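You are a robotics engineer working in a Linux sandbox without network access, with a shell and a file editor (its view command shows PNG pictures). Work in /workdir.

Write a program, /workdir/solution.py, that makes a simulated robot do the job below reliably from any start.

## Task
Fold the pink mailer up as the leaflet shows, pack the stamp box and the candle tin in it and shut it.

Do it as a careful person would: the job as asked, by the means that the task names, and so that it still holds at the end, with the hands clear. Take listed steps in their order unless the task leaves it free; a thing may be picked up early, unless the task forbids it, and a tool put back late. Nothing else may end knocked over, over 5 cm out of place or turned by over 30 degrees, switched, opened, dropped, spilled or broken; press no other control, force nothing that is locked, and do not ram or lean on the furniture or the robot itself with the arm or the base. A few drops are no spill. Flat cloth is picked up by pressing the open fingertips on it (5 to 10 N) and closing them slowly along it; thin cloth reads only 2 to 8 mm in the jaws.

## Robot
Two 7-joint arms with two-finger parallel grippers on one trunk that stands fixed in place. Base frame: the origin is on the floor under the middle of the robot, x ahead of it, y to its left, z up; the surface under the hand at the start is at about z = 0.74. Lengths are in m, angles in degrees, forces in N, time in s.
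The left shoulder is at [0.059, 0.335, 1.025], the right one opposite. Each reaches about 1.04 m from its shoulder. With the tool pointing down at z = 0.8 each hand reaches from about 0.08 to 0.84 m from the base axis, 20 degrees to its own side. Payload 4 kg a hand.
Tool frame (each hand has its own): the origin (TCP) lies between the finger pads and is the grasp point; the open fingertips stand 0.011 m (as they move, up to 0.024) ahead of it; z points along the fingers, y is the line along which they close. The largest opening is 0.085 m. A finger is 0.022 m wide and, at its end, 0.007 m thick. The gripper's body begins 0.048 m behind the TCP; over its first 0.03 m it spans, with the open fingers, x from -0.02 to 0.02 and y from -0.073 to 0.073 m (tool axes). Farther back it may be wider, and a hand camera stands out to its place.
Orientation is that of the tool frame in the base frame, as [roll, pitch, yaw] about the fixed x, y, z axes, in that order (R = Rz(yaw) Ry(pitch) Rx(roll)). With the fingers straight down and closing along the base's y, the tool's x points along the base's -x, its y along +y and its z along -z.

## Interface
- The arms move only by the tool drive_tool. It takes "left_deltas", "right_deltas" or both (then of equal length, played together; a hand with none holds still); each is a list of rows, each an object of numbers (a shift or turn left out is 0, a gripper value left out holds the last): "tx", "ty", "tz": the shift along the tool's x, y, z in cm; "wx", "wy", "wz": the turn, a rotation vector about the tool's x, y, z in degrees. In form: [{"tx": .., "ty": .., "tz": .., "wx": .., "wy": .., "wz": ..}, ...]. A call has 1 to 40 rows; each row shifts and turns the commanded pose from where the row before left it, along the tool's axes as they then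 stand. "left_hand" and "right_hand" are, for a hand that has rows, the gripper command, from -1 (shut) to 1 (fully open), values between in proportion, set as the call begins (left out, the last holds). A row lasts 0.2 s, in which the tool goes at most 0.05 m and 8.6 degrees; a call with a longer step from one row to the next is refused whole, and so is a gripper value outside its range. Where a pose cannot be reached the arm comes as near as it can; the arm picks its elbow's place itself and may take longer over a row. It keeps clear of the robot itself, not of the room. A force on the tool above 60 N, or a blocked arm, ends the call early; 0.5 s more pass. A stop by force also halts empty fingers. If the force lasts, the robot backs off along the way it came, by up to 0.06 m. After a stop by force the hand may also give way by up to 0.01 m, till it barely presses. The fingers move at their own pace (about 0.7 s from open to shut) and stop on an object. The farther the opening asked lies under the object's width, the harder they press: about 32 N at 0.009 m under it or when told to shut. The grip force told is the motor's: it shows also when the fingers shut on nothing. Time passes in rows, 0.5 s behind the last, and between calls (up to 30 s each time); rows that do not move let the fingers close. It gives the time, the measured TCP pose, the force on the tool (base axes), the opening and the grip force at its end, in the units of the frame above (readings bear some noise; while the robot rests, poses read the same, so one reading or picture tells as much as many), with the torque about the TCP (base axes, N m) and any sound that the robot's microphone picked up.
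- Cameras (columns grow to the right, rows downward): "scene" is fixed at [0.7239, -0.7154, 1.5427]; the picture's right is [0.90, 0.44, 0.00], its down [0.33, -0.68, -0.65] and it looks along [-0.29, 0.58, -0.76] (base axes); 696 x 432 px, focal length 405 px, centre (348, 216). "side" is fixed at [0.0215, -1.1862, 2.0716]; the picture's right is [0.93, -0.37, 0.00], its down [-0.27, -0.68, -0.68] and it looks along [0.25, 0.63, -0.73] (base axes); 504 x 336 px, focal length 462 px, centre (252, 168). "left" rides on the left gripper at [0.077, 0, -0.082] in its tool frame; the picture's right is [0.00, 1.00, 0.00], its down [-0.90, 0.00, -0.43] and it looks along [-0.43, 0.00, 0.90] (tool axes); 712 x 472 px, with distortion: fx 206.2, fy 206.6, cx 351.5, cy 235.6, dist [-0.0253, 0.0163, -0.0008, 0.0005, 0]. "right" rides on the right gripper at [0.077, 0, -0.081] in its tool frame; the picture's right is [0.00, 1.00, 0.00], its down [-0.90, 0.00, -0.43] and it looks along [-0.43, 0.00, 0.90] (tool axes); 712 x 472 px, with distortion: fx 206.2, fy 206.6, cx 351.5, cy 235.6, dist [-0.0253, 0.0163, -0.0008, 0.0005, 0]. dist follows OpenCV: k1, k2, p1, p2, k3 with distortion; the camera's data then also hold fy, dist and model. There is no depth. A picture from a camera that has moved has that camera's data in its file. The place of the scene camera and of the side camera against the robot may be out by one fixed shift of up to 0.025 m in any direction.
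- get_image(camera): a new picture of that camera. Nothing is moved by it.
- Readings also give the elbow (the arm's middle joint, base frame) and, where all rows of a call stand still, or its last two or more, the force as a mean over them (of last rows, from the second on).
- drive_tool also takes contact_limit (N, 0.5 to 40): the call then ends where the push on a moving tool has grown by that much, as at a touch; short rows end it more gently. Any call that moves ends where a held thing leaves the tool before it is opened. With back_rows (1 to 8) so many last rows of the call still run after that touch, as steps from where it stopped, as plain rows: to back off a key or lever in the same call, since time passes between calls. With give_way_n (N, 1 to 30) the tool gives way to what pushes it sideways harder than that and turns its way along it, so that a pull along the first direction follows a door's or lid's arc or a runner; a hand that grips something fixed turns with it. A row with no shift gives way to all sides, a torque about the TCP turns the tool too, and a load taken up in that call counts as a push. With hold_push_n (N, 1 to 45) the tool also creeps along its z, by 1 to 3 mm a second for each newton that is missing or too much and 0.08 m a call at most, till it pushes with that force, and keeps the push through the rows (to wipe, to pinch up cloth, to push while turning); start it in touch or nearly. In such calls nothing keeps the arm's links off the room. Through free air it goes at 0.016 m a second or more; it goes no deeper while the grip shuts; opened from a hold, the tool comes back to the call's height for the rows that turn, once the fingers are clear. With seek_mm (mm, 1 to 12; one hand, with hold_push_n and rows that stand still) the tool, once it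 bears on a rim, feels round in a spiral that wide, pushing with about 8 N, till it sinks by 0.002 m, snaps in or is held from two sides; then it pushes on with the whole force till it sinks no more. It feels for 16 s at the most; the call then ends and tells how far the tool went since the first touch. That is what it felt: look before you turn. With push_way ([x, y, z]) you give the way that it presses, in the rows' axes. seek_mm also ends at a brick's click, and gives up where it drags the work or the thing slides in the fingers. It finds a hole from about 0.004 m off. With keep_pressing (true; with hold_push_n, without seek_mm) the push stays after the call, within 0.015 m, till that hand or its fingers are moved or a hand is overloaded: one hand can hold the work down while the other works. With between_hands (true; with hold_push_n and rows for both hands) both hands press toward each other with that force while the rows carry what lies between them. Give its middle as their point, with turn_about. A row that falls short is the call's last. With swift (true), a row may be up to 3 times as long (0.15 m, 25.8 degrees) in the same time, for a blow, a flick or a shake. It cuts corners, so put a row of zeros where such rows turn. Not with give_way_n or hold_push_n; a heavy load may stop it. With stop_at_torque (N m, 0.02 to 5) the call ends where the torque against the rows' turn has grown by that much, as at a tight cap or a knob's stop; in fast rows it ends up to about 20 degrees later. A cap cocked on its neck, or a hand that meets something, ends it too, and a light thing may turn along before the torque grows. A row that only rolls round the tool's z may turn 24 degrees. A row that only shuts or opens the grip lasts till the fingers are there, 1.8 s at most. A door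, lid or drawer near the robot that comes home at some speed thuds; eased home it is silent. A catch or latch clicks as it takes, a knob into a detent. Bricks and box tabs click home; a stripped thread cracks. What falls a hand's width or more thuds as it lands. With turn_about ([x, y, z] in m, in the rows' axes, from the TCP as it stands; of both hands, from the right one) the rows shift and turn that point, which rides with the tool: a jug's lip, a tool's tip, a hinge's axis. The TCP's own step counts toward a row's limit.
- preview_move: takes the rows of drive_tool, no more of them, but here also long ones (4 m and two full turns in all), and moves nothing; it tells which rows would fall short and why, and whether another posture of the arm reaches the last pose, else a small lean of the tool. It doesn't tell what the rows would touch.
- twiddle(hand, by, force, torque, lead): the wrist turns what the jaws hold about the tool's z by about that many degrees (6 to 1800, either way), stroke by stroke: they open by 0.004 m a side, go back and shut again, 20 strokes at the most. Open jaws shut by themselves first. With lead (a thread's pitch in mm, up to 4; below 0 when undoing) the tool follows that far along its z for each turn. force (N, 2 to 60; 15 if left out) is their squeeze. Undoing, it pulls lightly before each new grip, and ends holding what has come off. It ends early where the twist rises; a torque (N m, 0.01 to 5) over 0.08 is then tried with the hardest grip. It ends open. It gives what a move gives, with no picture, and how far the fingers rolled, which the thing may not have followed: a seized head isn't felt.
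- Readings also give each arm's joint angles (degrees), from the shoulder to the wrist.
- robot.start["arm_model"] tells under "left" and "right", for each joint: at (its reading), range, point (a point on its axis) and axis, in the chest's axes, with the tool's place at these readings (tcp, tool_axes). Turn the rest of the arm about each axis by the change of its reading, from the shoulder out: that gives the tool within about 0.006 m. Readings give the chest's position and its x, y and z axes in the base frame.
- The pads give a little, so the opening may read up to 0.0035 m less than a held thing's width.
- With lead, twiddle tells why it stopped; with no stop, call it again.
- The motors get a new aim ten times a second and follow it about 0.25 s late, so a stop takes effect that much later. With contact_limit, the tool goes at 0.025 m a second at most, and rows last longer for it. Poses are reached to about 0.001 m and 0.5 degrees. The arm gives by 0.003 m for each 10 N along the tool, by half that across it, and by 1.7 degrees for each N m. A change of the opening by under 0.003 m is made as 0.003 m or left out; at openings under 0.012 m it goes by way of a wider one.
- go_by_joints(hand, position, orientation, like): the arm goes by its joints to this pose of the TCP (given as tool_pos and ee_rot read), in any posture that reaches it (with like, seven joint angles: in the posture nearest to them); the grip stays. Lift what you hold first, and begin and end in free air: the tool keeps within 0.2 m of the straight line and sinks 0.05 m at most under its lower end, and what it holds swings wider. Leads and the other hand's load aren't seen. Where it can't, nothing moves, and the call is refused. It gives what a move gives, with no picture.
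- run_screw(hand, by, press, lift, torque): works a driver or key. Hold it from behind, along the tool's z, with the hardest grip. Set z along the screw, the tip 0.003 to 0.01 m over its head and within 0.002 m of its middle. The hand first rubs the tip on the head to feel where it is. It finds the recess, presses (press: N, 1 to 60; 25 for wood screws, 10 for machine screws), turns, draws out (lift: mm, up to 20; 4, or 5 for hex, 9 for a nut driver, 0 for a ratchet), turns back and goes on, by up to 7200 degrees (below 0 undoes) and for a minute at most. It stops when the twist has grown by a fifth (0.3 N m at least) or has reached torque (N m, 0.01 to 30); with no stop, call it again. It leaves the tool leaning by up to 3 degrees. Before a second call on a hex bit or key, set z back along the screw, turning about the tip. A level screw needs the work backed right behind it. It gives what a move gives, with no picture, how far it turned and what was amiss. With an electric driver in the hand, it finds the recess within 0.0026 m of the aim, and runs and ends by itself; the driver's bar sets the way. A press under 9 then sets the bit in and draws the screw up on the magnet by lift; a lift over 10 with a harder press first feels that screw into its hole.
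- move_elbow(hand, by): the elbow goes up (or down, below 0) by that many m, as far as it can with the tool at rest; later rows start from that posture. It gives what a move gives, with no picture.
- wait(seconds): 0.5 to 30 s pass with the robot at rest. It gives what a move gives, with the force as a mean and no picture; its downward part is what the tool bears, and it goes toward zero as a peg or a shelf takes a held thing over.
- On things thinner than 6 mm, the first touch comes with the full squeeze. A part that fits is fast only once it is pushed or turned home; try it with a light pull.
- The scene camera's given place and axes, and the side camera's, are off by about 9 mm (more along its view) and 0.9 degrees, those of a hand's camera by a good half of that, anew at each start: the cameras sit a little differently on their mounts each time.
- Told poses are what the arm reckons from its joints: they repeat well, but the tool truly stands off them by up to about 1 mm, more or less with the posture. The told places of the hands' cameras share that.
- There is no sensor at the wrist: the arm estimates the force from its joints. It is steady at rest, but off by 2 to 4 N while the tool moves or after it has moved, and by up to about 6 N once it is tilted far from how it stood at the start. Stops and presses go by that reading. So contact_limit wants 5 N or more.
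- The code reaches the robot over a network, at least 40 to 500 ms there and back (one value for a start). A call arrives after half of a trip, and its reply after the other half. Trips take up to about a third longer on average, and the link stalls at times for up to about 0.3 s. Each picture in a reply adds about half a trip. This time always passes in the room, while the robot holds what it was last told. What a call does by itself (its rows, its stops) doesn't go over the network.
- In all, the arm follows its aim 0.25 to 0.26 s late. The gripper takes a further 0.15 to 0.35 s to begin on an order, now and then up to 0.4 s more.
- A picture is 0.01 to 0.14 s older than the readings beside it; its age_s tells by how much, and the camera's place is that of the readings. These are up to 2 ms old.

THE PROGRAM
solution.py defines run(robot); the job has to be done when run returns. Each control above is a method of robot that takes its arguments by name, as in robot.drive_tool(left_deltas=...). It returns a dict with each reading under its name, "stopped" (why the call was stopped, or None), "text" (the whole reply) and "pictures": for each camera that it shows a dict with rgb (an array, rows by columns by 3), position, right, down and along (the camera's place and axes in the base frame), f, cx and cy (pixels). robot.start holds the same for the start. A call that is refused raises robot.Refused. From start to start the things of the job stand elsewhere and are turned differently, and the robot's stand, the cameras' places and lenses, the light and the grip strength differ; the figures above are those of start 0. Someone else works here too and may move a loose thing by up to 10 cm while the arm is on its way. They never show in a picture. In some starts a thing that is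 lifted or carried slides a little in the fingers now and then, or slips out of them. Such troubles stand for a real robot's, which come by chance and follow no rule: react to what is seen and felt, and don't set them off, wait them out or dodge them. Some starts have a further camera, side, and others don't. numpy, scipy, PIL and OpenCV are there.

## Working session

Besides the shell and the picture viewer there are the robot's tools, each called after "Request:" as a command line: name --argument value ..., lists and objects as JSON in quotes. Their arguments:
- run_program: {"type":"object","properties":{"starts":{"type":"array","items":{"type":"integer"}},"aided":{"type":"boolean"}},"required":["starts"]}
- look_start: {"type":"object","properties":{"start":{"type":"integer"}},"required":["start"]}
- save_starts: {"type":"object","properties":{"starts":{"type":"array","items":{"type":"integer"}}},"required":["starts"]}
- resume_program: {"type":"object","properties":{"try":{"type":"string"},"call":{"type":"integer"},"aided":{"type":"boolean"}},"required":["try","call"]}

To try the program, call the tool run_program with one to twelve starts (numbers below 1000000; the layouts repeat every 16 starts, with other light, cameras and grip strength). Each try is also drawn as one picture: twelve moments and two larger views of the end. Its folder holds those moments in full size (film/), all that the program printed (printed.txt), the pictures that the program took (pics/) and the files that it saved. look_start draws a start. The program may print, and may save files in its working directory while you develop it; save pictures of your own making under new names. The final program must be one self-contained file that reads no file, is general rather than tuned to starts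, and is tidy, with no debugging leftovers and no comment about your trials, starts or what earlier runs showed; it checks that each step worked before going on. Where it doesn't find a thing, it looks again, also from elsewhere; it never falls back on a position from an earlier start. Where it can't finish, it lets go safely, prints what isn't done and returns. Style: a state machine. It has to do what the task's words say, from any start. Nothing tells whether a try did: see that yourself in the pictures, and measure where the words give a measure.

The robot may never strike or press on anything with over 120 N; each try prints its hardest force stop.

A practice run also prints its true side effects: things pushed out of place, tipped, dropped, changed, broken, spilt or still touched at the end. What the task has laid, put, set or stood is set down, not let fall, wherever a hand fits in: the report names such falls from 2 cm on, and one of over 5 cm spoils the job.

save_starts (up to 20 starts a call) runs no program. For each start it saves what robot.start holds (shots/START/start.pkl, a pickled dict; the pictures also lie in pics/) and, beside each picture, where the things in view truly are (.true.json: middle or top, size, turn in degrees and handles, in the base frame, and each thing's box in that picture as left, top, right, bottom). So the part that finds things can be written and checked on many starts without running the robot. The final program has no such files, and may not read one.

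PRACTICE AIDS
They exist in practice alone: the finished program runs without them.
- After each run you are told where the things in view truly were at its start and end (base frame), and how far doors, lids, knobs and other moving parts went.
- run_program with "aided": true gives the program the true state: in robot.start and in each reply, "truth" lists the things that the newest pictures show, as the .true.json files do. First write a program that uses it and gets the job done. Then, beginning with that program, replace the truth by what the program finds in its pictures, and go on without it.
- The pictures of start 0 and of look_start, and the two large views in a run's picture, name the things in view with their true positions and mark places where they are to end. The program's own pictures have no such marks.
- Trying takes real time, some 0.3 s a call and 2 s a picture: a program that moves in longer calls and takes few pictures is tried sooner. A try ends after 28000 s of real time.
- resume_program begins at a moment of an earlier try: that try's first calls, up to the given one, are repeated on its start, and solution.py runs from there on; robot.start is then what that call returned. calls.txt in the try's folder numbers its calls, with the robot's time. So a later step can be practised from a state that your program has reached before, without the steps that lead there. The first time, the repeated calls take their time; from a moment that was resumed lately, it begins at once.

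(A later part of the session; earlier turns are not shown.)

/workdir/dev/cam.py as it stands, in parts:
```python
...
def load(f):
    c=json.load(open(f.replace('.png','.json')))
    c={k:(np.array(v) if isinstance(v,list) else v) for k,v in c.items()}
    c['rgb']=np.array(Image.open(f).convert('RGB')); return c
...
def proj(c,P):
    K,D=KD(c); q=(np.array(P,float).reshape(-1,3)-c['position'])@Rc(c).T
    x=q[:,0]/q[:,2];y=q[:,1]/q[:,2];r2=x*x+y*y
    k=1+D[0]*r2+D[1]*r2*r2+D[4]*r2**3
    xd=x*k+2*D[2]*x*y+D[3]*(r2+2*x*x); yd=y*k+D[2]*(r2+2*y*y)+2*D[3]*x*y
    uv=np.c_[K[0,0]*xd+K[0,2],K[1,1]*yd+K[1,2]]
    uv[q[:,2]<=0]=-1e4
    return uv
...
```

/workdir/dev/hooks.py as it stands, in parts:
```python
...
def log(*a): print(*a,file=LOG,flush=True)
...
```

```bash
cd /workdir; ls runs/036_start0 runs/036_start0/pics; cat dev/mont.py; cat dev/coll.py; python3 -c "
import json
d=json.load(open('shots/0/pics/000_scene.true.json'))
for t in d['things']: print(t)
" | cut -c1-420
```

```text
runs/036_start0:
calls.txt
data.pkl
film
film.png
log.txt
pics
printed.txt
solution.py
trace.txt

runs/036_start0/pics:
000_left.json
000_left.png
000_right.json
000_right.png
000_scene.json
000_scene.png
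000_side.json
000_side.png
004_right.json
004_right.png
007_left.json
007_left.png
009_right.json
009_right.png
011_left.json
011_left.png
014_right.json
014_right.png
016_left.json
016_left.png
019_right.json
019_right.png
022_left.json
022_left.png
024_right.json
024_right.png
027_left.json
027_left.png
import sys
from PIL import Image, ImageDraw
def mont(files,out,cols=3,scale=1.0,labels=None):
    ims=[Image.open(f).convert('RGB') if isinstance(f,str) else f for f in files]
    ims=[i.resize((int(i.width*scale),int(i.height*scale)),Image.LANCZOS) for i in ims]
    w=max(i.width for i in ims);h=max(i.height for i in ims)
    rows=(len(ims)+cols-1)//cols
    M=Image.new('RGB',(w*cols,h*rows))
    d=ImageDraw.Draw(M)
    for k,i in enumerate(ims):
        M.paste(i,((k%cols)*w,(k//cols)*h))
        d.text(((k%cols)*w+3,(k//cols)*h+3),str(labels[k] if labels else (files[k][-30:] if isinstance(files[k],str) else k)),fill=(255,255,0))
    M.save(out)
if __name__=='__main__':
    mont(sys.argv[4:],sys.argv[1],int(sys.argv[2]),float(sys.argv[3]))
import numpy as np
from scipy.spatial.transform import Rotation as Rot
def Rz(a): return Rot.from_euler('z',a,degrees=True).as_matrix()
def Ry(a): return Rot.from_euler('y',a,degrees=True).as_matrix()
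def Rx(a): return Rot.from_euler('x',a,degrees=True).as_matrix()
sind=lambda a: np.sin(np.radians(a)); cosd=lambda a: np.cos(np.radians(a))
DOWN=np.diag([-1.,1,-1])
def tool(cam,lx=0,ly=0): return Ry(lx)@Rx(-ly)@Rz(cam+180)@DOWN
def prism(poly,hx,d=4):
    P=[];poly=np.array(poly,float)
    for a,b in zip(poly,np.roll(poly,-1,0)):
        n=max(1,int(np.linalg.norm(b-a)/d))
        for t in np.arange(n)/n:
            for x in np.linspace(-hx,hx,max(3,int(2*hx/d/1.5))): P.append((x,*(a+(b-a)*t)))
    return np.array(P)
def link(a,b,r):
    a=np.array(a);b=np.array(b);u=(b-a)/np.linalg.norm(b-a);n=np.array([-u[1],u[0]])
    return [a-u*r*.7+n*r*.7,a+n*r,b+n*r,b+u*r*.7+n*r*.7,b+u*r,b+u*r*.7-n*r*.7,b-n*r,a-n*r,a-u*r*.7-n*r*.7,a-u*r]
def gripper(w):
    """points in tool axes from the fingertip centre; second value marks the fingertips"""
    y=37-(85-w)/2; J=np.array([13.2+y,60.9+np.sqrt(57.5**2-y*y)]); tip=J[1]+44.5
    C=J+[18,-6.5]; t=0.8*(85-w)/85; D=np.array([30.6+31.5*np.cos(t)+3.76*np.sin(t),54.9+31.5*np.sin(t)-3.76*np.cos(t)])
    f=[prism([(w/2,tip),(w/2+6.5,tip),(w/2+7.5,tip-19),(w/2,tip-19)],11,3)]
    o=[prism([(w/2,tip-19),(w/2+7.5,tip-19),(w/2+12,tip-27),C+[5,4],C+[4,-5],J+[-5,-5],(w/2,tip-38)],13),prism(link(C,D,6),9),prism(link((13.2,60.9),J,6),19.5),prism(link((30.6,54.9),D,7),11)]
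    f=np.vstack(f);o=np.vstack(o); f=np.vstack([f,f*[1,-1,1]]); o=np.vstack([o,o*[1,-1,1]])
    base=prism([(-40,0),(40,0),(40,60),(25,75),(-25,75),(-40,60)],30,6)
    a=np.radians(np.arange(0,360,12)); cyl=np.array([(42*np.cos(k),42*np.sin(k),z) for k in a for z in np.arange(-150,45,10)])
    cam=prism([(-46,63),(46,63),(46,23),(-46,23)],16.5,6)+[86.5,0,0]; vis=prism([(-46,13),(46,13),(46,-37),(-46,-37)],22,8)+[63,0,0]
    blk=prism([(-25,63),(25,63),(25,18),(-25,18)],14,6)+[-44,0,0]
    P=np.vstack([f,o,base,cyl,cam,vis,blk]); P[:,2]-=tip
    return P,np.arange(len(P))<len(f)
G={}
def hand(q,w=0):
    if w not in G: G[w]=gripper(w)
    P,m=G[w]; return P@tool(*q[3:]).T+np.array(q[:3]),m
def panels(A):
    """name -> (R, origin, polygon in the panel's own plane)"""
    out={'floor':(np.eye(3),np.array([0,0,1.3]),[(-93,-51.5),(93,-51.5),(93,51.5),(-93,51.5)])}
    def add(n,par,at,turn,poly):
        R,o,_=out[par]; out[n]=(R@Rz(turn)@Rx(A.get(n,0)),o+R@np.array([*at,0]),poly)
    rect=lambda h,L: [(-h,0),(h,0),(h,L),(-h,L)]
    add('F','floor',(0,-51.5),180,rect(90,63)); add('B','floor',(0,51.5),0,rect(90,63)); add('Lid','B',(0,63),0,rect(82,100)); add('T','Lid',(0,100),0,rect(78,56))
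    for s,c in ((1,'r'),(-1,'l')):
        add(c+'o','floor',(93.3*s,0),-90*s,rect(52,63)); add(c+'t',c+'o',(0,63),0,rect(52,7)); add(c+'i',c+'t',(0,7),0,rect(47,61))
        ear=[(2.5,0),(60.5,0),(60.5,25),(45,45),(2.5,45)]; wing=[(0,0),(3,18),(8,28),(26,43),(51,52),(76,54),(100,0)]
        add(c+'be','B',(90*s,0),-90*s,[(-s*h,e) for h,e in ear]); add(c+'fe','F',(-90*s,0),90*s,[(s*h,e) for h,e in ear]); add(c+'w','Lid',(82*s,0),-90*s,[(-s*h,e) for h,e in wing])
    return out
def pdist(P,pan):
    R,o,poly=pan; L=(P-o)@R; poly=np.array(poly,float); e=np.roll(poly,-1,0)-poly
    if np.sum(poly[:,0]*e[:,1]-poly[:,1]*e[:,0])<0: poly=poly[::-1]; e=np.roll(poly,-1,0)-poly
    n=np.c_[e[:,1],-e[:,0]]/np.linalg.norm(e,axis=1)[:,None]
    d=(L[:,:2]@n.T-(poly*n).sum(1)).max(1); z=np.abs(L[:,2])-1.3
    return np.hypot(np.maximum(d,0),np.maximum(z,0))+np.minimum(np.maximum(d,z),0)
def clear(q,A,w=0,work=(),skip=('floor',)):
    P,m=hand(q,w); out={'table':P[~m,2].min()}
    for n,p in panels(A).items():
        if n in skip: continue
        d=pdist(P,p)
        if n in work: out[n+'*']=d[m].min(); out[n]=d[~m].min()
        else: out[n]=d.min()
    return out
def show(tag,q,A,w=0,work=(),lim=12):
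    c=clear(q,A,w,work); print(tag,np.round(q).astype(int),' '.join(f'{k}={v:.0f}' for k,v in sorted(c.items(),key=lambda k:k[1]) if v<lim))
def wrist(q,x0,y0,s):
    p=np.array(q[:3])-tool(*q[3:])[:,2]*310
    return np.linalg.norm([x0+p[1]-59,y0-p[0]+s*335,740+p[2]-1025])
{'name': 'pink mailer', 'centre': [0.541, -0.041, 0.741], 'size': [0.186, 0.103, 0.003], 'yaw': -126.0, 'tilt': 0, 'foot_top_z': [0.74, 0.743], 'box': [361, 182, 441, 232]}
{'name': 'stamp box', 'centre': [0.538, -0.492, 0.751], 'size': [0.075, 0.048, 0.022], 'yaw': 23.0, 'tilt': 0, 'foot_top_z': [0.74, 0.762], 'box': [294, 337, 334, 367]}
{'name': 'pink mailer inside', 'top': [0.544, -0.044, 0.743], 'size': [0.142, 0.076], 'yaw': -126.0}
{'name': 'candle tin', 'centre': [0.422, 0.251, 0.753], 'size': [0.056, 0.056, 0.027], 'yaw': 154.0, 'tilt': 0, 'foot_top_z': [0.74, 0.767], 'box': [392, 120, 411, 137]}
{'name': 'pink mailer left front ear', 'centre': [0.541, 0.098, 0.741], 'handles': [[0.554, 0.109, 0.741]], 'moves': 'turns', 'axis': [0.81, -0.59, 0.0], 'pivot': [0.526, 0.081, 0.741], 'now': -0.0, 'shut_open': [90.0, 0.0], 'box': [407, 167, 431, 182]}
{'name': 'pink mailer right lid wing', 'centre': [0.611, -0.223, 0.741], 'handles': [[0.605, -0.247, 0.741]], 'moves': 'turns', 'axis': [-0.81, 0.59, 0.0], 'pivot': [0.624, -0.204, 0.741], 'now': 0.0, 'shut_open': [90.0, 0.0], 'box': [387, 249, 417, 281]}
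{'name': 'pink mailer right back ear', 'centre': [0.54, -0.18, 0.741], 'handles': [[0.527, -0.192, 0.741]], 'moves': 'turns', 'axis': [-0.81, 0.59, 0.0], 'pivot': [0.555, -0.163, 0.741], 'now': 0.0, 'shut_open': [90.0, 0.0], 'box': [366, 232, 393, 252]}
{'name': 'pink mailer right inner wall', 'centre': [0.426, -0.198, 0.741], 'handles': [[0.412, -0.217, 0.741]], 'moves': 'turns', 'axis': [-0.81, 0.59, 0.0], 'pivot': [0.444, -0.173, 0.741], 'now': -0.0, 'shut_open': [90.0, 0.0], 'box': [321, 215, 355, 250]}
{'name': 'pink mailer right wall top', 'centre': [0.446, -0.17, 0.741], 'moves': 'turns', 'axis': [-0.81, 0.59, 0.0], 'pivot': [0.448, -0.167, 0.741], 'now': -0.0, 'shut_open': [90.0, 0.0], 'box': [338, 214, 357, 241]}
{'name': 'pink mailer left wall top', 'centre': [0.635, 0.088, 0.741], 'moves': 'turns', 'axis': [0.81, -0.59, 0.0], 'pivot': [0.633, 0.085, 0.741], 'now': -0.0, 'shut_open': [90.0, 0.0], 'box': [439, 175, 461, 198]}
{'name': 'pink mailer left inner wall', 'centre': [0.655, 0.115, 0.741], 'handles': [[0.669, 0.134, 0.741]], 'moves': 'turns', 'axis': [0.81, -0.59, 0.0], 'pivot': [0.637, 0.09, 0.741], 'now': -0.0, 'shut_open': [90.0, 0.0], 'box': [441, 168, 479, 197]}
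{'name': 'pink mailer left outer wall', 'centre': [0.614, 0.06, 0.741], 'moves': 'turns', 'axis': [0.81, -0.59, 0.0], 'pivot': [0.596, 0.034, 0.741], 'now': -0.0, 'shut_open': [90.0, 0.0], 'box': [420, 174, 460, 207]}
{'name': 'pink mailer right outer wall', 'centre': [0.467, -0.142, 0.741], 'moves': 'turns', 'axis': [-0.81, 0.59, 0.0], 'pivot': [0.485, -0.117, 0.741], 'now': -0.0, 'shut_open': [90.0, 0.0], 'box': [339, 205, 379, 242]}
{'name': 'pink mailer front wall', 'centre': [0.474, 0.007, 0.741], 'moves': 'turns', 'axis': [0.59, 0.81, 0.0], 'pivot': [0.499, -0.011, 0.741], 'now': 0.0, 'shut_open': [90.0, 0.0], 'box': [357, 169, 418, 204]}
{'name': 'pink mailer lid', 'centre': [0.673, -0.138, 0.741], 'moves': 'turns', 'axis': [-0.59, -0.81, 0.0], 'pivot': [0.633, -0.109, 0.741], 'now': -0.0, 'shut_open': [90.0, 0.0], 'box': [396, 224, 476, 280]}
{'name': 'pink mailer left back ear', 'centre': [0.673, 0.001, 0.741], 'handles': [[0.68, 0.017, 0.741]], 'moves': 'turns', 'axis': [0.81, -0.59, 0.0], 'pivot': [0.661, -0.018, 0.741], 'now': 0.0, 'shut_open': [90.0, 0.0], 'box': [441, 202, 465, 223]}
```

```bash
cd /workdir; python3 dev/mont.py dev/m.png 4 0.6 runs/036_start0/pics/000_{scene,side,right,left}.png runs/036_start0/pics/0{04,09,14,19}_right.png runs/036_start0/pics/0{07,11,16,22}_left.png runs/036_start0/pics/024_right.png runs/036_start0/pics/027_left.png; cat runs/036_start0/pics/004_right.json; cat runs/036_start0/log.txt | cut -c1-200
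```

```text
{"position": [0.4493, -0.4061, 1.1253], "right": [-1.0, 0.0002, 0.0007], "down": [0.0005, 0.9034, 0.4288], "along": [-0.0006, 0.4288, -0.9034], "f": 206.2, "cx": 351.5, "cy": 235.6, "fy": 206.6, "dist": [-0.0253, 0.0163, -0.0008, 0.0005, 0], "model": "radial", "age_s": 0.053}[array([361.6, 511.9, 261.2, -90. ,   0. ,   0. ]), array([183.8, 510.8, 293.4, 270.1,   0. ,   0. ])]
[170.  430.3 250.3   0.1  24.8  -0.1] [170.  430.3 250.3]
[169.6 430.2 249.9   0.   24.8  -0.1] [169.6 430.2 249.9]
[130.2 400.2 250.2  89.9  -0.1   0.1] [130.2 400.2 250.2]
[130.2 399.8 250.3  90.2   0.    0. ] [130.2 399.8 250.3]
[220.1 450.5 199.9 180.   -0.3   0. ] [220.1 450.5 199.9]
[220.1 450.2 200.2 180.2   0.   -0.2] [220.1 450.2 200.2]
[130.  560.2 249.7 270.1  -0.1 -14.8] [130.  560.2 249.7]
[129.9 560.1 250.8 270.2   0.2 -15. ] [129.9 560.1 250.8]
```

View /workdir/dev/m.png

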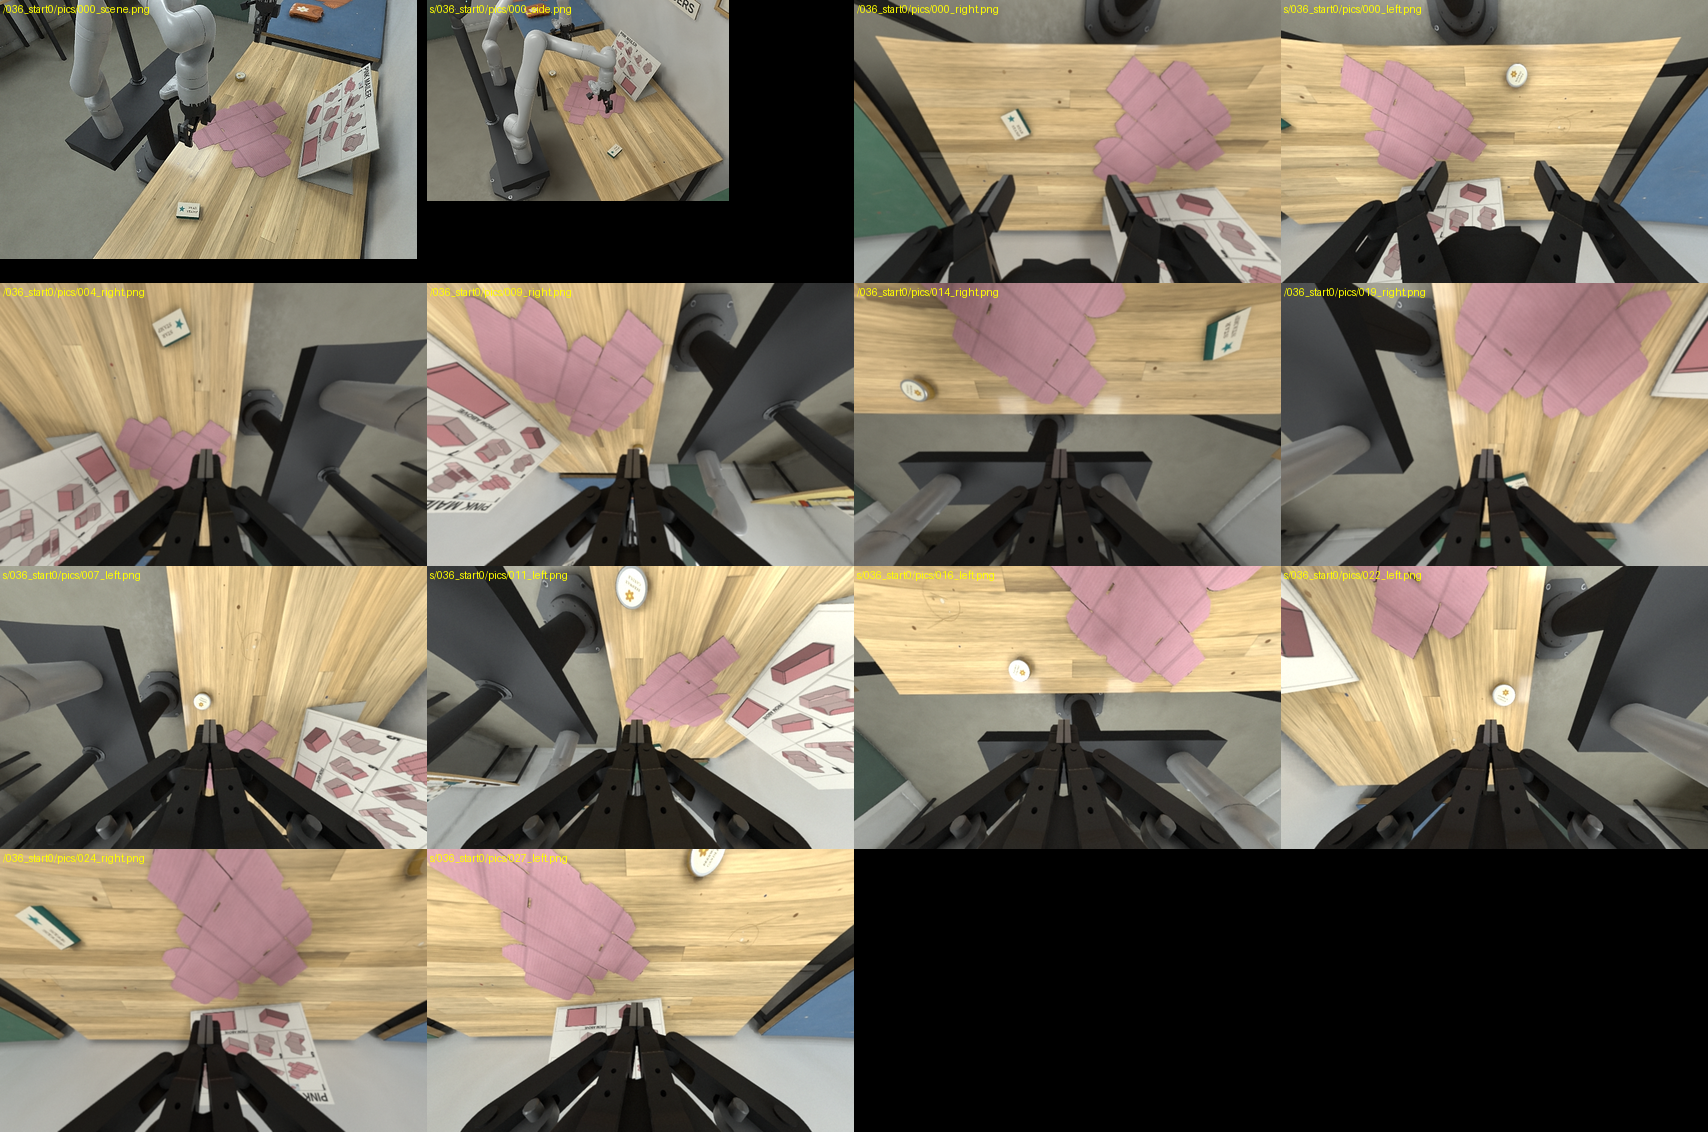

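```bash
cd /workdir; ls runs | tr '\n' ' '; for r in 023 027 028 031 032 034 035; do echo; echo $r: $(ls runs/${r}_start7/pics | grep png | grep -v scene | tr '\n' ' '); done
```

```text
002_start0 003_start0 004_start8 005_start8 006_start7 007_start7 008_start7 009_start7 010_start7 011_start7 012_start7 013_start7 014_start7 015_start7 016_start7 017_start7 018_start7 019_start7 020_start7 021_start7 022_start7 023_start7 024_start7 025_start7 026_start7 027_start7 028_start7 029_start7 030_start7 031_start7 032_start7 033_start7 034_start7 035_start7 036_start0 036_start1 036_start2 036_start3 036_start4 036_start5 036_start6 036_start7 
023: 027_left.png 028_right.png 056_left.png 057_right.png 083_left.png 084_right.png 109_left.png 110_right.png 134_left.png 135_right.png 155_right.png 165_right.png 169_right.png 175_right.png 180_right.png 184_left.png 185_right.png

027: 205_left.png 206_right.png 213_left.png 225_left.png 229_left.png 230_left.png 242_left.png 247_left.png

028: 252_left.png 253_right.png 257_left.png 258_right.png 268_right.png 274_right.png 278_right.png 281_right.png 287_right.png 291_right.png 295_left.png 296_right.png 309_right.png 310_left.png 311_side.png

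031: 316_side.png 318_left.png 319_right.png 328_right.png 332_right.png 341_right.png 347_right.png

032: 349_left.png 350_right.png 359_left.png 360_right.png 373_left.png 382_left.png 389_left.png 390_right.png 397_left.png 398_right.png

034: 403_right.png 405_left.png 406_right.png 415_right.png 430_left.png 432_left.png 433_right.png 439_left.png 440_right.png 452_right.png 462_right.png 466_right.png 472_left.png 473_right.png 488_left.png 492_left.png

035: 497_left.png 499_left.png 500_right.png 507_left.png 508_right.png 517_left.png 518_right.png 522_left.png 530_left.png 538_left.png 542_left.png 547_left.png 548_right.png
```

```bash
cd /workdir; python3 dev/mont.py dev/m.png 2 1.0 runs/023_start7/pics/110_right.png runs/023_start7/pics/185_right.png runs/028_start7/pics/281_right.png runs/028_start7/pics/296_right.png runs/032_start7/pics/398_right.png runs/035_start7/pics/499_left.png
```

```text
(no output)
```

View /workdir/dev/m.png

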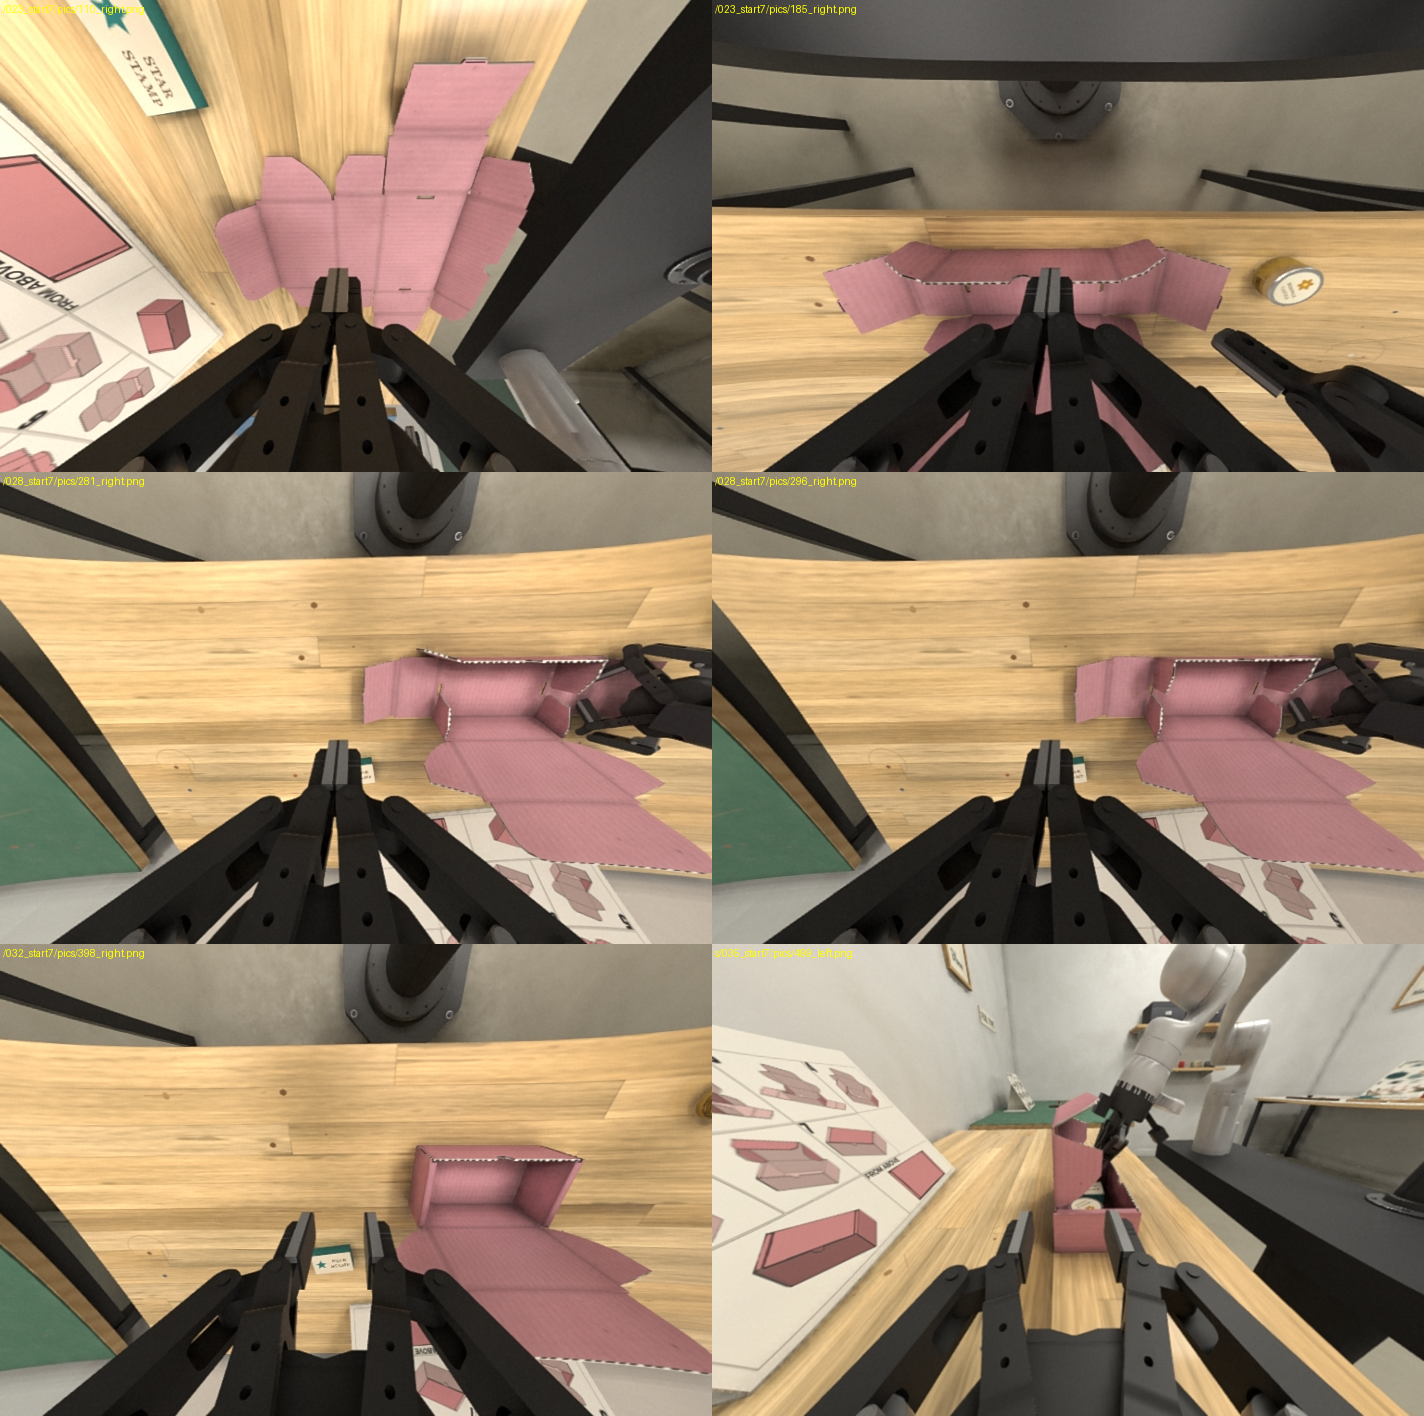

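```bash
cd /workdir; for r in 023 027 028 029 030 031 032 034 035; do echo == $r; sed -n '/^def run/,$p' runs/${r}_start7/solution.py | tail -n +3 | cut -c1-230; grep -E "\] hold|wall hold" runs/${r}_start7/log.txt | cut -c1-130; done
```

```text
== 023
    flat_stage(b)
    b.go(left=[(-160,0,150,180,-10,0)],right=[(0,200,150,0,0,0)],free=True); relook(b)
    side_hold(b,-1)
    back_carry(b); back_over(b); front_over(b); b.unhold('left'); relook(b); b.st('end')
[9] hold l:[-20.4  30.    7.1] F[ 0.5  4.1 39.7] j[  3  52 -29 105 -22  26 -89] |  | at [0. 0.] -90.0 
[32] hold l:[118.1 -22.3   7.2] F[-4.5 -0.5 33.7] j[  26   50  -28  109  -26    3 -105] | F=43 | at [ 0. -0.] -90.0 
[54] hold l:[  0.6 135.    6.5] F[-0.3 -7.2 39.8] j[ 16  48 -21 109 -22  -2 -98] | F=43 | at [-0. -0.] -90.0 
[76] hold r:[-118.1  -22.4    7.3] F[ 7.  -1.6 36.2] j[  18   49  -32  116  -20    0 -105] | F=43 | at [-0.  0.] -90.0 
[98] hold l:[-150.3   -0.     3.6] F[ 3.  -1.  32.9] j[-10  44 -29 128 -43   7 -58] | F=43 T=45 li=35 | at [-0. -0.] -90.0 
== 027
    side_hold(b,1)
    ear(b,-1,1); ear(b,-1,-1); b.unhold('right')
    b.mv('left',[(-220,-30,180,-90,0,0),(-220,-30,180,180,0,0)],free=True); relook(b)
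    side_hold(b,-1)
    ear(b,1,1); ear(b,1,-1); relook(b); b.st('end')
[9] hold r:[151.2   0.1   4.1] F[-0.6 -1.  34.7] j[ -7  46 -16 112 -34  25 -63] | lfe=-17 rfe=-17 lbe=-12 rbe=-12 li=35 ri=34 | at
== 028
    home(b,'left',180); relook(b)
    side_hold(b,-1)
    ear(b,1,1); ear(b,1,-1); home(b,'right',270); relook(b); b.st('ears')
    side_up(b,1); b.look('left','side')
[15] hold l:[-143.7    1.5  -14.9] F[ 1.3 -1.5 33.5] j[ -3  49 -16 109 -32  24 -67] | lfe=91 rfe=-17 lbe=92 rbe=-12 li=18 ri=34 | 
== 029
    b.open['right']=30
    roll(b,1)
    b.wait(2)
    q=b.state('right'); b.mv('right',[q]*4,w=30); b.st('open','right'); q[2]=130; b.mv('right',[q],free=True); b.look('scene','right'); b.st('off')
    log({k:v for k,v in b.T['pink mailer right inner wall'].items()})
== 030
    h='right'; b.open[h]=0; b.head[h]=180
    Q=lambda z:(90,-5,z,270,0,0)
    b.mv(h,[Q(24)]*5,w=0); b.st('shut',h)
    for z in (21,18,15,12,9):
        b.mv(h,[Q(z)]*2,step=1.5); b.st(z,h)
    b.wait(2); b.look('scene',h)
    q=b.state('right'); b.mv('right',[q]*4,w=30); b.st('open','right'); q[2]=130; b.mv('right',[q],free=True); b.look('scene','right'); b.st('off')
    log({k:v for k,v in b.T['pink mailer right inner wall'].items()})
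== 031
    b.open['right']=30; b.head['right']=180
    nudge(b,1)
    roll(b,1)
    b.look('scene','right')
    q=b.state('right'); q[2]+=8; b.mv('right',[q]*4,w=30); b.st('open','right'); q[2]=130; b.mv('right',[q],free=True); b.look('scene','right'); b.st('off')
== 032
    b.open['right']=0; b.head['right']=180; b.open['left']=66
    relax(b,'right')
    b.unhold('left'); home(b,'left',-90); relook(b)
    side_up(b,-1,22)
    roll(b,-1)
    b.look('scene','left','right')
    for h in H: q=b.state(h); b.mv(h,[q]*4,w=30); b.st('open',h); q[2]=130; q[1]-=40; b.mv(h,[q],free=True)
    b.go(left=[(-200,-60,200,-90,0,0)],right=[(200,-60,200,270,0,0)],free=True); relook(b); b.st('off')
== 034
    b.open={'left':30,'right':30}; b.head={'left':-180,'right':180}
    pack(b,1,'stamp box',48,15,10); shove(b,1,-25,16); travel(b,'right',(240,-40,200,270,0,0)); b.look('scene'); log(item(b,'stamp box'))
    pack(b,-1,'candle tin',56,-19,14); log(item(b,'stamp box')); relook(b)
    wall_hold(b,-1); relook(b)
    flap_fold(b,1); wing(b,1)
    b.mv('right',[(240,-40,220,180,0,0),(240,-40,200,270,0,0)],free=True); wall_let(b,-1); relook(b); wall_hold(b,1); 
    b.mv('left',[(-240,-40,200,-90,0,0),(-240,0,220,0,0,0)],free=True); wing(b,-1)
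[34] wall hold l:[-89.5 -14.6  37.8] F[-1.4 -4.  12.4] w9.6 | F=90 B=89 lo=90 ro=90 lt=89 rt=84 li=92 ri=96 | at [-0.  1.] -91.0 
[74] wall hold r:[ 89.1 -15.1  38.2] F[ 0.7 -2.2 13.2] w9.6 | F=90 B=90 T=62 lo=90 ro=90 lt=88 rt=84 li=92 ri=97 rw=92 | at [-1.  
== 035
    b.open={'left':46,'right':0}; b.head={'left':-90,'right':180}
    wall_let(b,1); b.mv('right',[(240,-40,180,180,0,0),(240,0,180,0,0,0)],free=True); relook(b); top_hold(b,1)
    b.mv('left',[(-260,0,240,0,0,0),(-260,0,240,180,0,0)],free=True); relook(b)
    shut(b,-1)
    b.unhold('right'); b.wait(10); relook(b); b.st('end')
[17] hold r:[96.6 10.4 63.5] F[ 0.4 -1.2 29.1] j[ 32  39  31 109 -60  50 -53] | F=90 B=91 T=62 rfe=90 lo=90 ro=90 lt=88 rt=82 ri=9
```

```bash
cd /workdir; cat > /tmp/col.py <<'E'
import sys; sys.path.insert(0,'dev')
from cam import *
np.set_printoptions(precision=2,suppress=True,linewidth=200)
for s in range(16):
    T={t['name']:t for t in json.load(open(f'shots/{s}/pics/000_scene.true.json'))['things']}
    for h in('right','left'):
        T.update({t['name']:t for t in json.load(open(f'shots/{s}/pics/000_{h}.true.json'))['things']})
    for h in('right','left'):
        c=load(f'shots/{s}/pics/000_{h}.png'); o=f'{s:2d} {h[0]}'
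        def at(p,r):
            P=np.array(p)+np.c_[np.random.uniform(-r,r,(200,2)),np.zeros(200)]; uv=proj(c,P).round().astype(int); uv=uv[(uv>=0).all(1)&(uv[:,0]<712)&(uv[:,1]<472)]
            v=c['rgb'][uv[:,1],uv[:,0]].astype(float)+8; v=v[v.sum(1)>200]
            if len(v)<20: return ' -'*8
            return f" {np.median(v.mean(1)):3.0f} {np.median(np.log(v[:,0]*v[:,2]/v[:,1]**2)):5.2f} {np.median(np.log(v[:,0]/v[:,2])):5.2f} |"
        m=T['pink mailer']['centre']
        o+=' pink'+at(m,.05)+' wood'+at([.45,-.4 if h=='right' else .4,.74],.1)
        t=T['stamp box' if h=='right' else 'candle tin']; o+=' item'+at([*t['centre'][:2],t['foot_top_z'][1]],.018)
        v=c['rgb'][440:470,320:390].astype(float); o+=f" grip {np.percentile(v.mean(2),50):.0f}"
        print(o,T['pink mailer']['size'][:2],T['pink mailer']['foot_top_z'][0],t['size'])
E
python3 /tmp/col.py
```

```text
 0 r pink 166  0.32  0.23 | wood 180 -0.15  0.42 | item 212 -0.09  0.14 | grip 29 [0.186, 0.103] 0.74 [0.075, 0.048, 0.022]
 0 l pink 180  0.31  0.22 | wood 201 -0.17  0.43 | item 234 -0.11  0.12 | grip 25 [0.186, 0.103] 0.74 [0.056, 0.056, 0.027]
 1 r pink 174  0.27  0.23 | wood 178 -0.21  0.44 | item 217 -0.12  0.12 | grip 32 [0.186, 0.103] 0.74 [0.075, 0.048, 0.022]
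 1 l pink 182  0.28  0.23 | wood 195 -0.20  0.43 | item 228 -0.14  0.12 | grip 30 [0.186, 0.103] 0.74 [0.056, 0.056, 0.027]
 2 r pink 190  0.33  0.28 | wood 189 -0.16  0.50 | item 234 -0.07  0.17 | grip 34 [0.186, 0.103] 0.74 [0.075, 0.048, 0.022]
 2 l pink 179  0.32  0.26 | wood 174 -0.16  0.47 | item 190 -0.10  0.17 | grip 29 [0.186, 0.103] 0.74 [0.056, 0.056, 0.027]
 3 r pink 174  0.31  0.23 | wood 180 -0.16  0.45 | item 203 -0.08  0.15 | grip 32 [0.186, 0.103] 0.74 [0.075, 0.048, 0.022]
 3 l pink 175  0.32  0.24 | wood 174 -0.16  0.46 | item 207 -0.10  0.15 | grip 24 [0.186, 0.103] 0.74 [0.056, 0.056, 0.027]
 4 r pink 178  0.29  0.26 | wood 165 -0.19  0.51 | item 205 -0.10  0.19 | grip 27 [0.186, 0.103] 0.74 [0.075, 0.048, 0.022]
 4 l pink 148  0.30  0.25 | wood 146 -0.19  0.48 | item 170 -0.12  0.16 | grip 23 [0.186, 0.103] 0.74 [0.056, 0.056, 0.027]
 5 r pink 181  0.31  0.25 | wood 188 -0.17  0.46 | item 216 -0.09  0.16 | grip 31 [0.186, 0.103] 0.74 [0.075, 0.048, 0.022]
 5 l pink 196  0.30  0.24 | wood 201 -0.18  0.44 | item 248 -0.10  0.12 | grip 32 [0.186, 0.103] 0.74 [0.056, 0.056, 0.027]
 6 r pink 163  0.31  0.24 | wood 176 -0.17  0.47 | item 209 -0.09  0.16 | grip 19 [0.186, 0.103] 0.74 [0.075, 0.048, 0.022]
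 6 l pink 146  0.33  0.25 | wood 138 -0.16  0.48 | item 168 -0.10  0.17 | grip 23 [0.186, 0.103] 0.74 [0.056, 0.056, 0.027]
 7 r pink 178  0.32  0.31 | wood 181 -0.16  0.54 | item 209 -0.08  0.23 | grip 24 [0.186, 0.103] 0.74 [0.075, 0.048, 0.022]
 7 l pink 181  0.31  0.30 | wood 172 -0.18  0.53 | item 208 -0.11  0.21 | grip 26 [0.186, 0.103] 0.74 [0.056, 0.056, 0.027]
 8 r pink 167  0.33  0.26 | wood 179 -0.14  0.46 | item 214 -0.07  0.17 | grip 20 [0.186, 0.103] 0.74 [0.075, 0.048, 0.022]
 8 l pink 161  0.31  0.26 | wood 170 -0.17  0.48 | item 190 -0.11  0.17 | grip 26 [0.186, 0.103] 0.74 [0.056, 0.056, 0.027]
 9 r pink 190  0.28  0.23 | wood 204 -0.20  0.42 | item 237 -0.11  0.13 | grip 34 [0.186, 0.103] 0.74 [0.075, 0.048, 0.022]
 9 l pink 178  0.25  0.35 | wood 192 -0.23  0.54 | item 222 -0.15  0.23 | grip 28 [0.186, 0.103] 0.74 [0.056, 0.056, 0.027]
10 r pink 172  0.30  0.23 | wood 188 -0.18  0.44 | item - - - - - - - - grip 30 [0.186, 0.103] 0.74 [0.075, 0.048, 0.022]
10 l pink 163  0.32  0.27 | wood 172 -0.16  0.45 | item 219 -0.09  0.15 | grip 25 [0.186, 0.103] 0.74 [0.056, 0.056, 0.027]
11 r pink 180  0.32  0.26 | wood 193 -0.16  0.47 | item 223 -0.07  0.18 | grip 24 [0.186, 0.103] 0.74 [0.075, 0.048, 0.022]
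11 l pink 178  0.33  0.28 | wood 184 -0.14  0.49 | item 231 -0.08  0.17 | grip 28 [0.186, 0.103] 0.74 [0.056, 0.056, 0.027]
12 r pink 155  0.32  0.23 | wood 183 -0.16  0.42 | item 221 -0.08  0.13 | grip 25 [0.186, 0.103] 0.74 [0.075, 0.048, 0.022]
12 l pink 177  0.32  0.24 | wood 192 -0.16  0.44 | item 240 -0.10  0.13 | grip 28 [0.186, 0.103] 0.74 [0.056, 0.056, 0.027]
13 r pink 179  0.33  0.25 | wood 191 -0.14  0.45 | item 222 -0.07  0.16 | grip 30 [0.186, 0.103] 0.74 [0.075, 0.048, 0.022]
13 l pink 191  0.31  0.20 | wood 192 -0.17  0.42 | item 234 -0.10  0.11 | grip 37 [0.186, 0.103] 0.74 [0.056, 0.056, 0.027]
14 r pink 165  0.32  0.30 | wood 172 -0.16  0.52 | item 206 -0.08  0.21 | grip 28 [0.186, 0.103] 0.74 [0.075, 0.048, 0.022]
14 l pink 174  0.31  0.22 | wood 171 -0.17  0.44 | item 225 -0.10  0.11 | grip 30 [0.186, 0.103] 0.74 [0.056, 0.056, 0.027]
15 r pink 162  0.31  0.19 | wood 172 -0.17  0.39 | item 210 -0.09  0.11 | grip 27 [0.186, 0.103] 0.74 [0.075, 0.048, 0.022]
15 l pink 172  0.32  0.26 | wood 184 -0.16  0.47 | item 222 -0.10  0.17 | grip 26 [0.186, 0.103] 0.74 [0.056, 0.056, 0.027]
```

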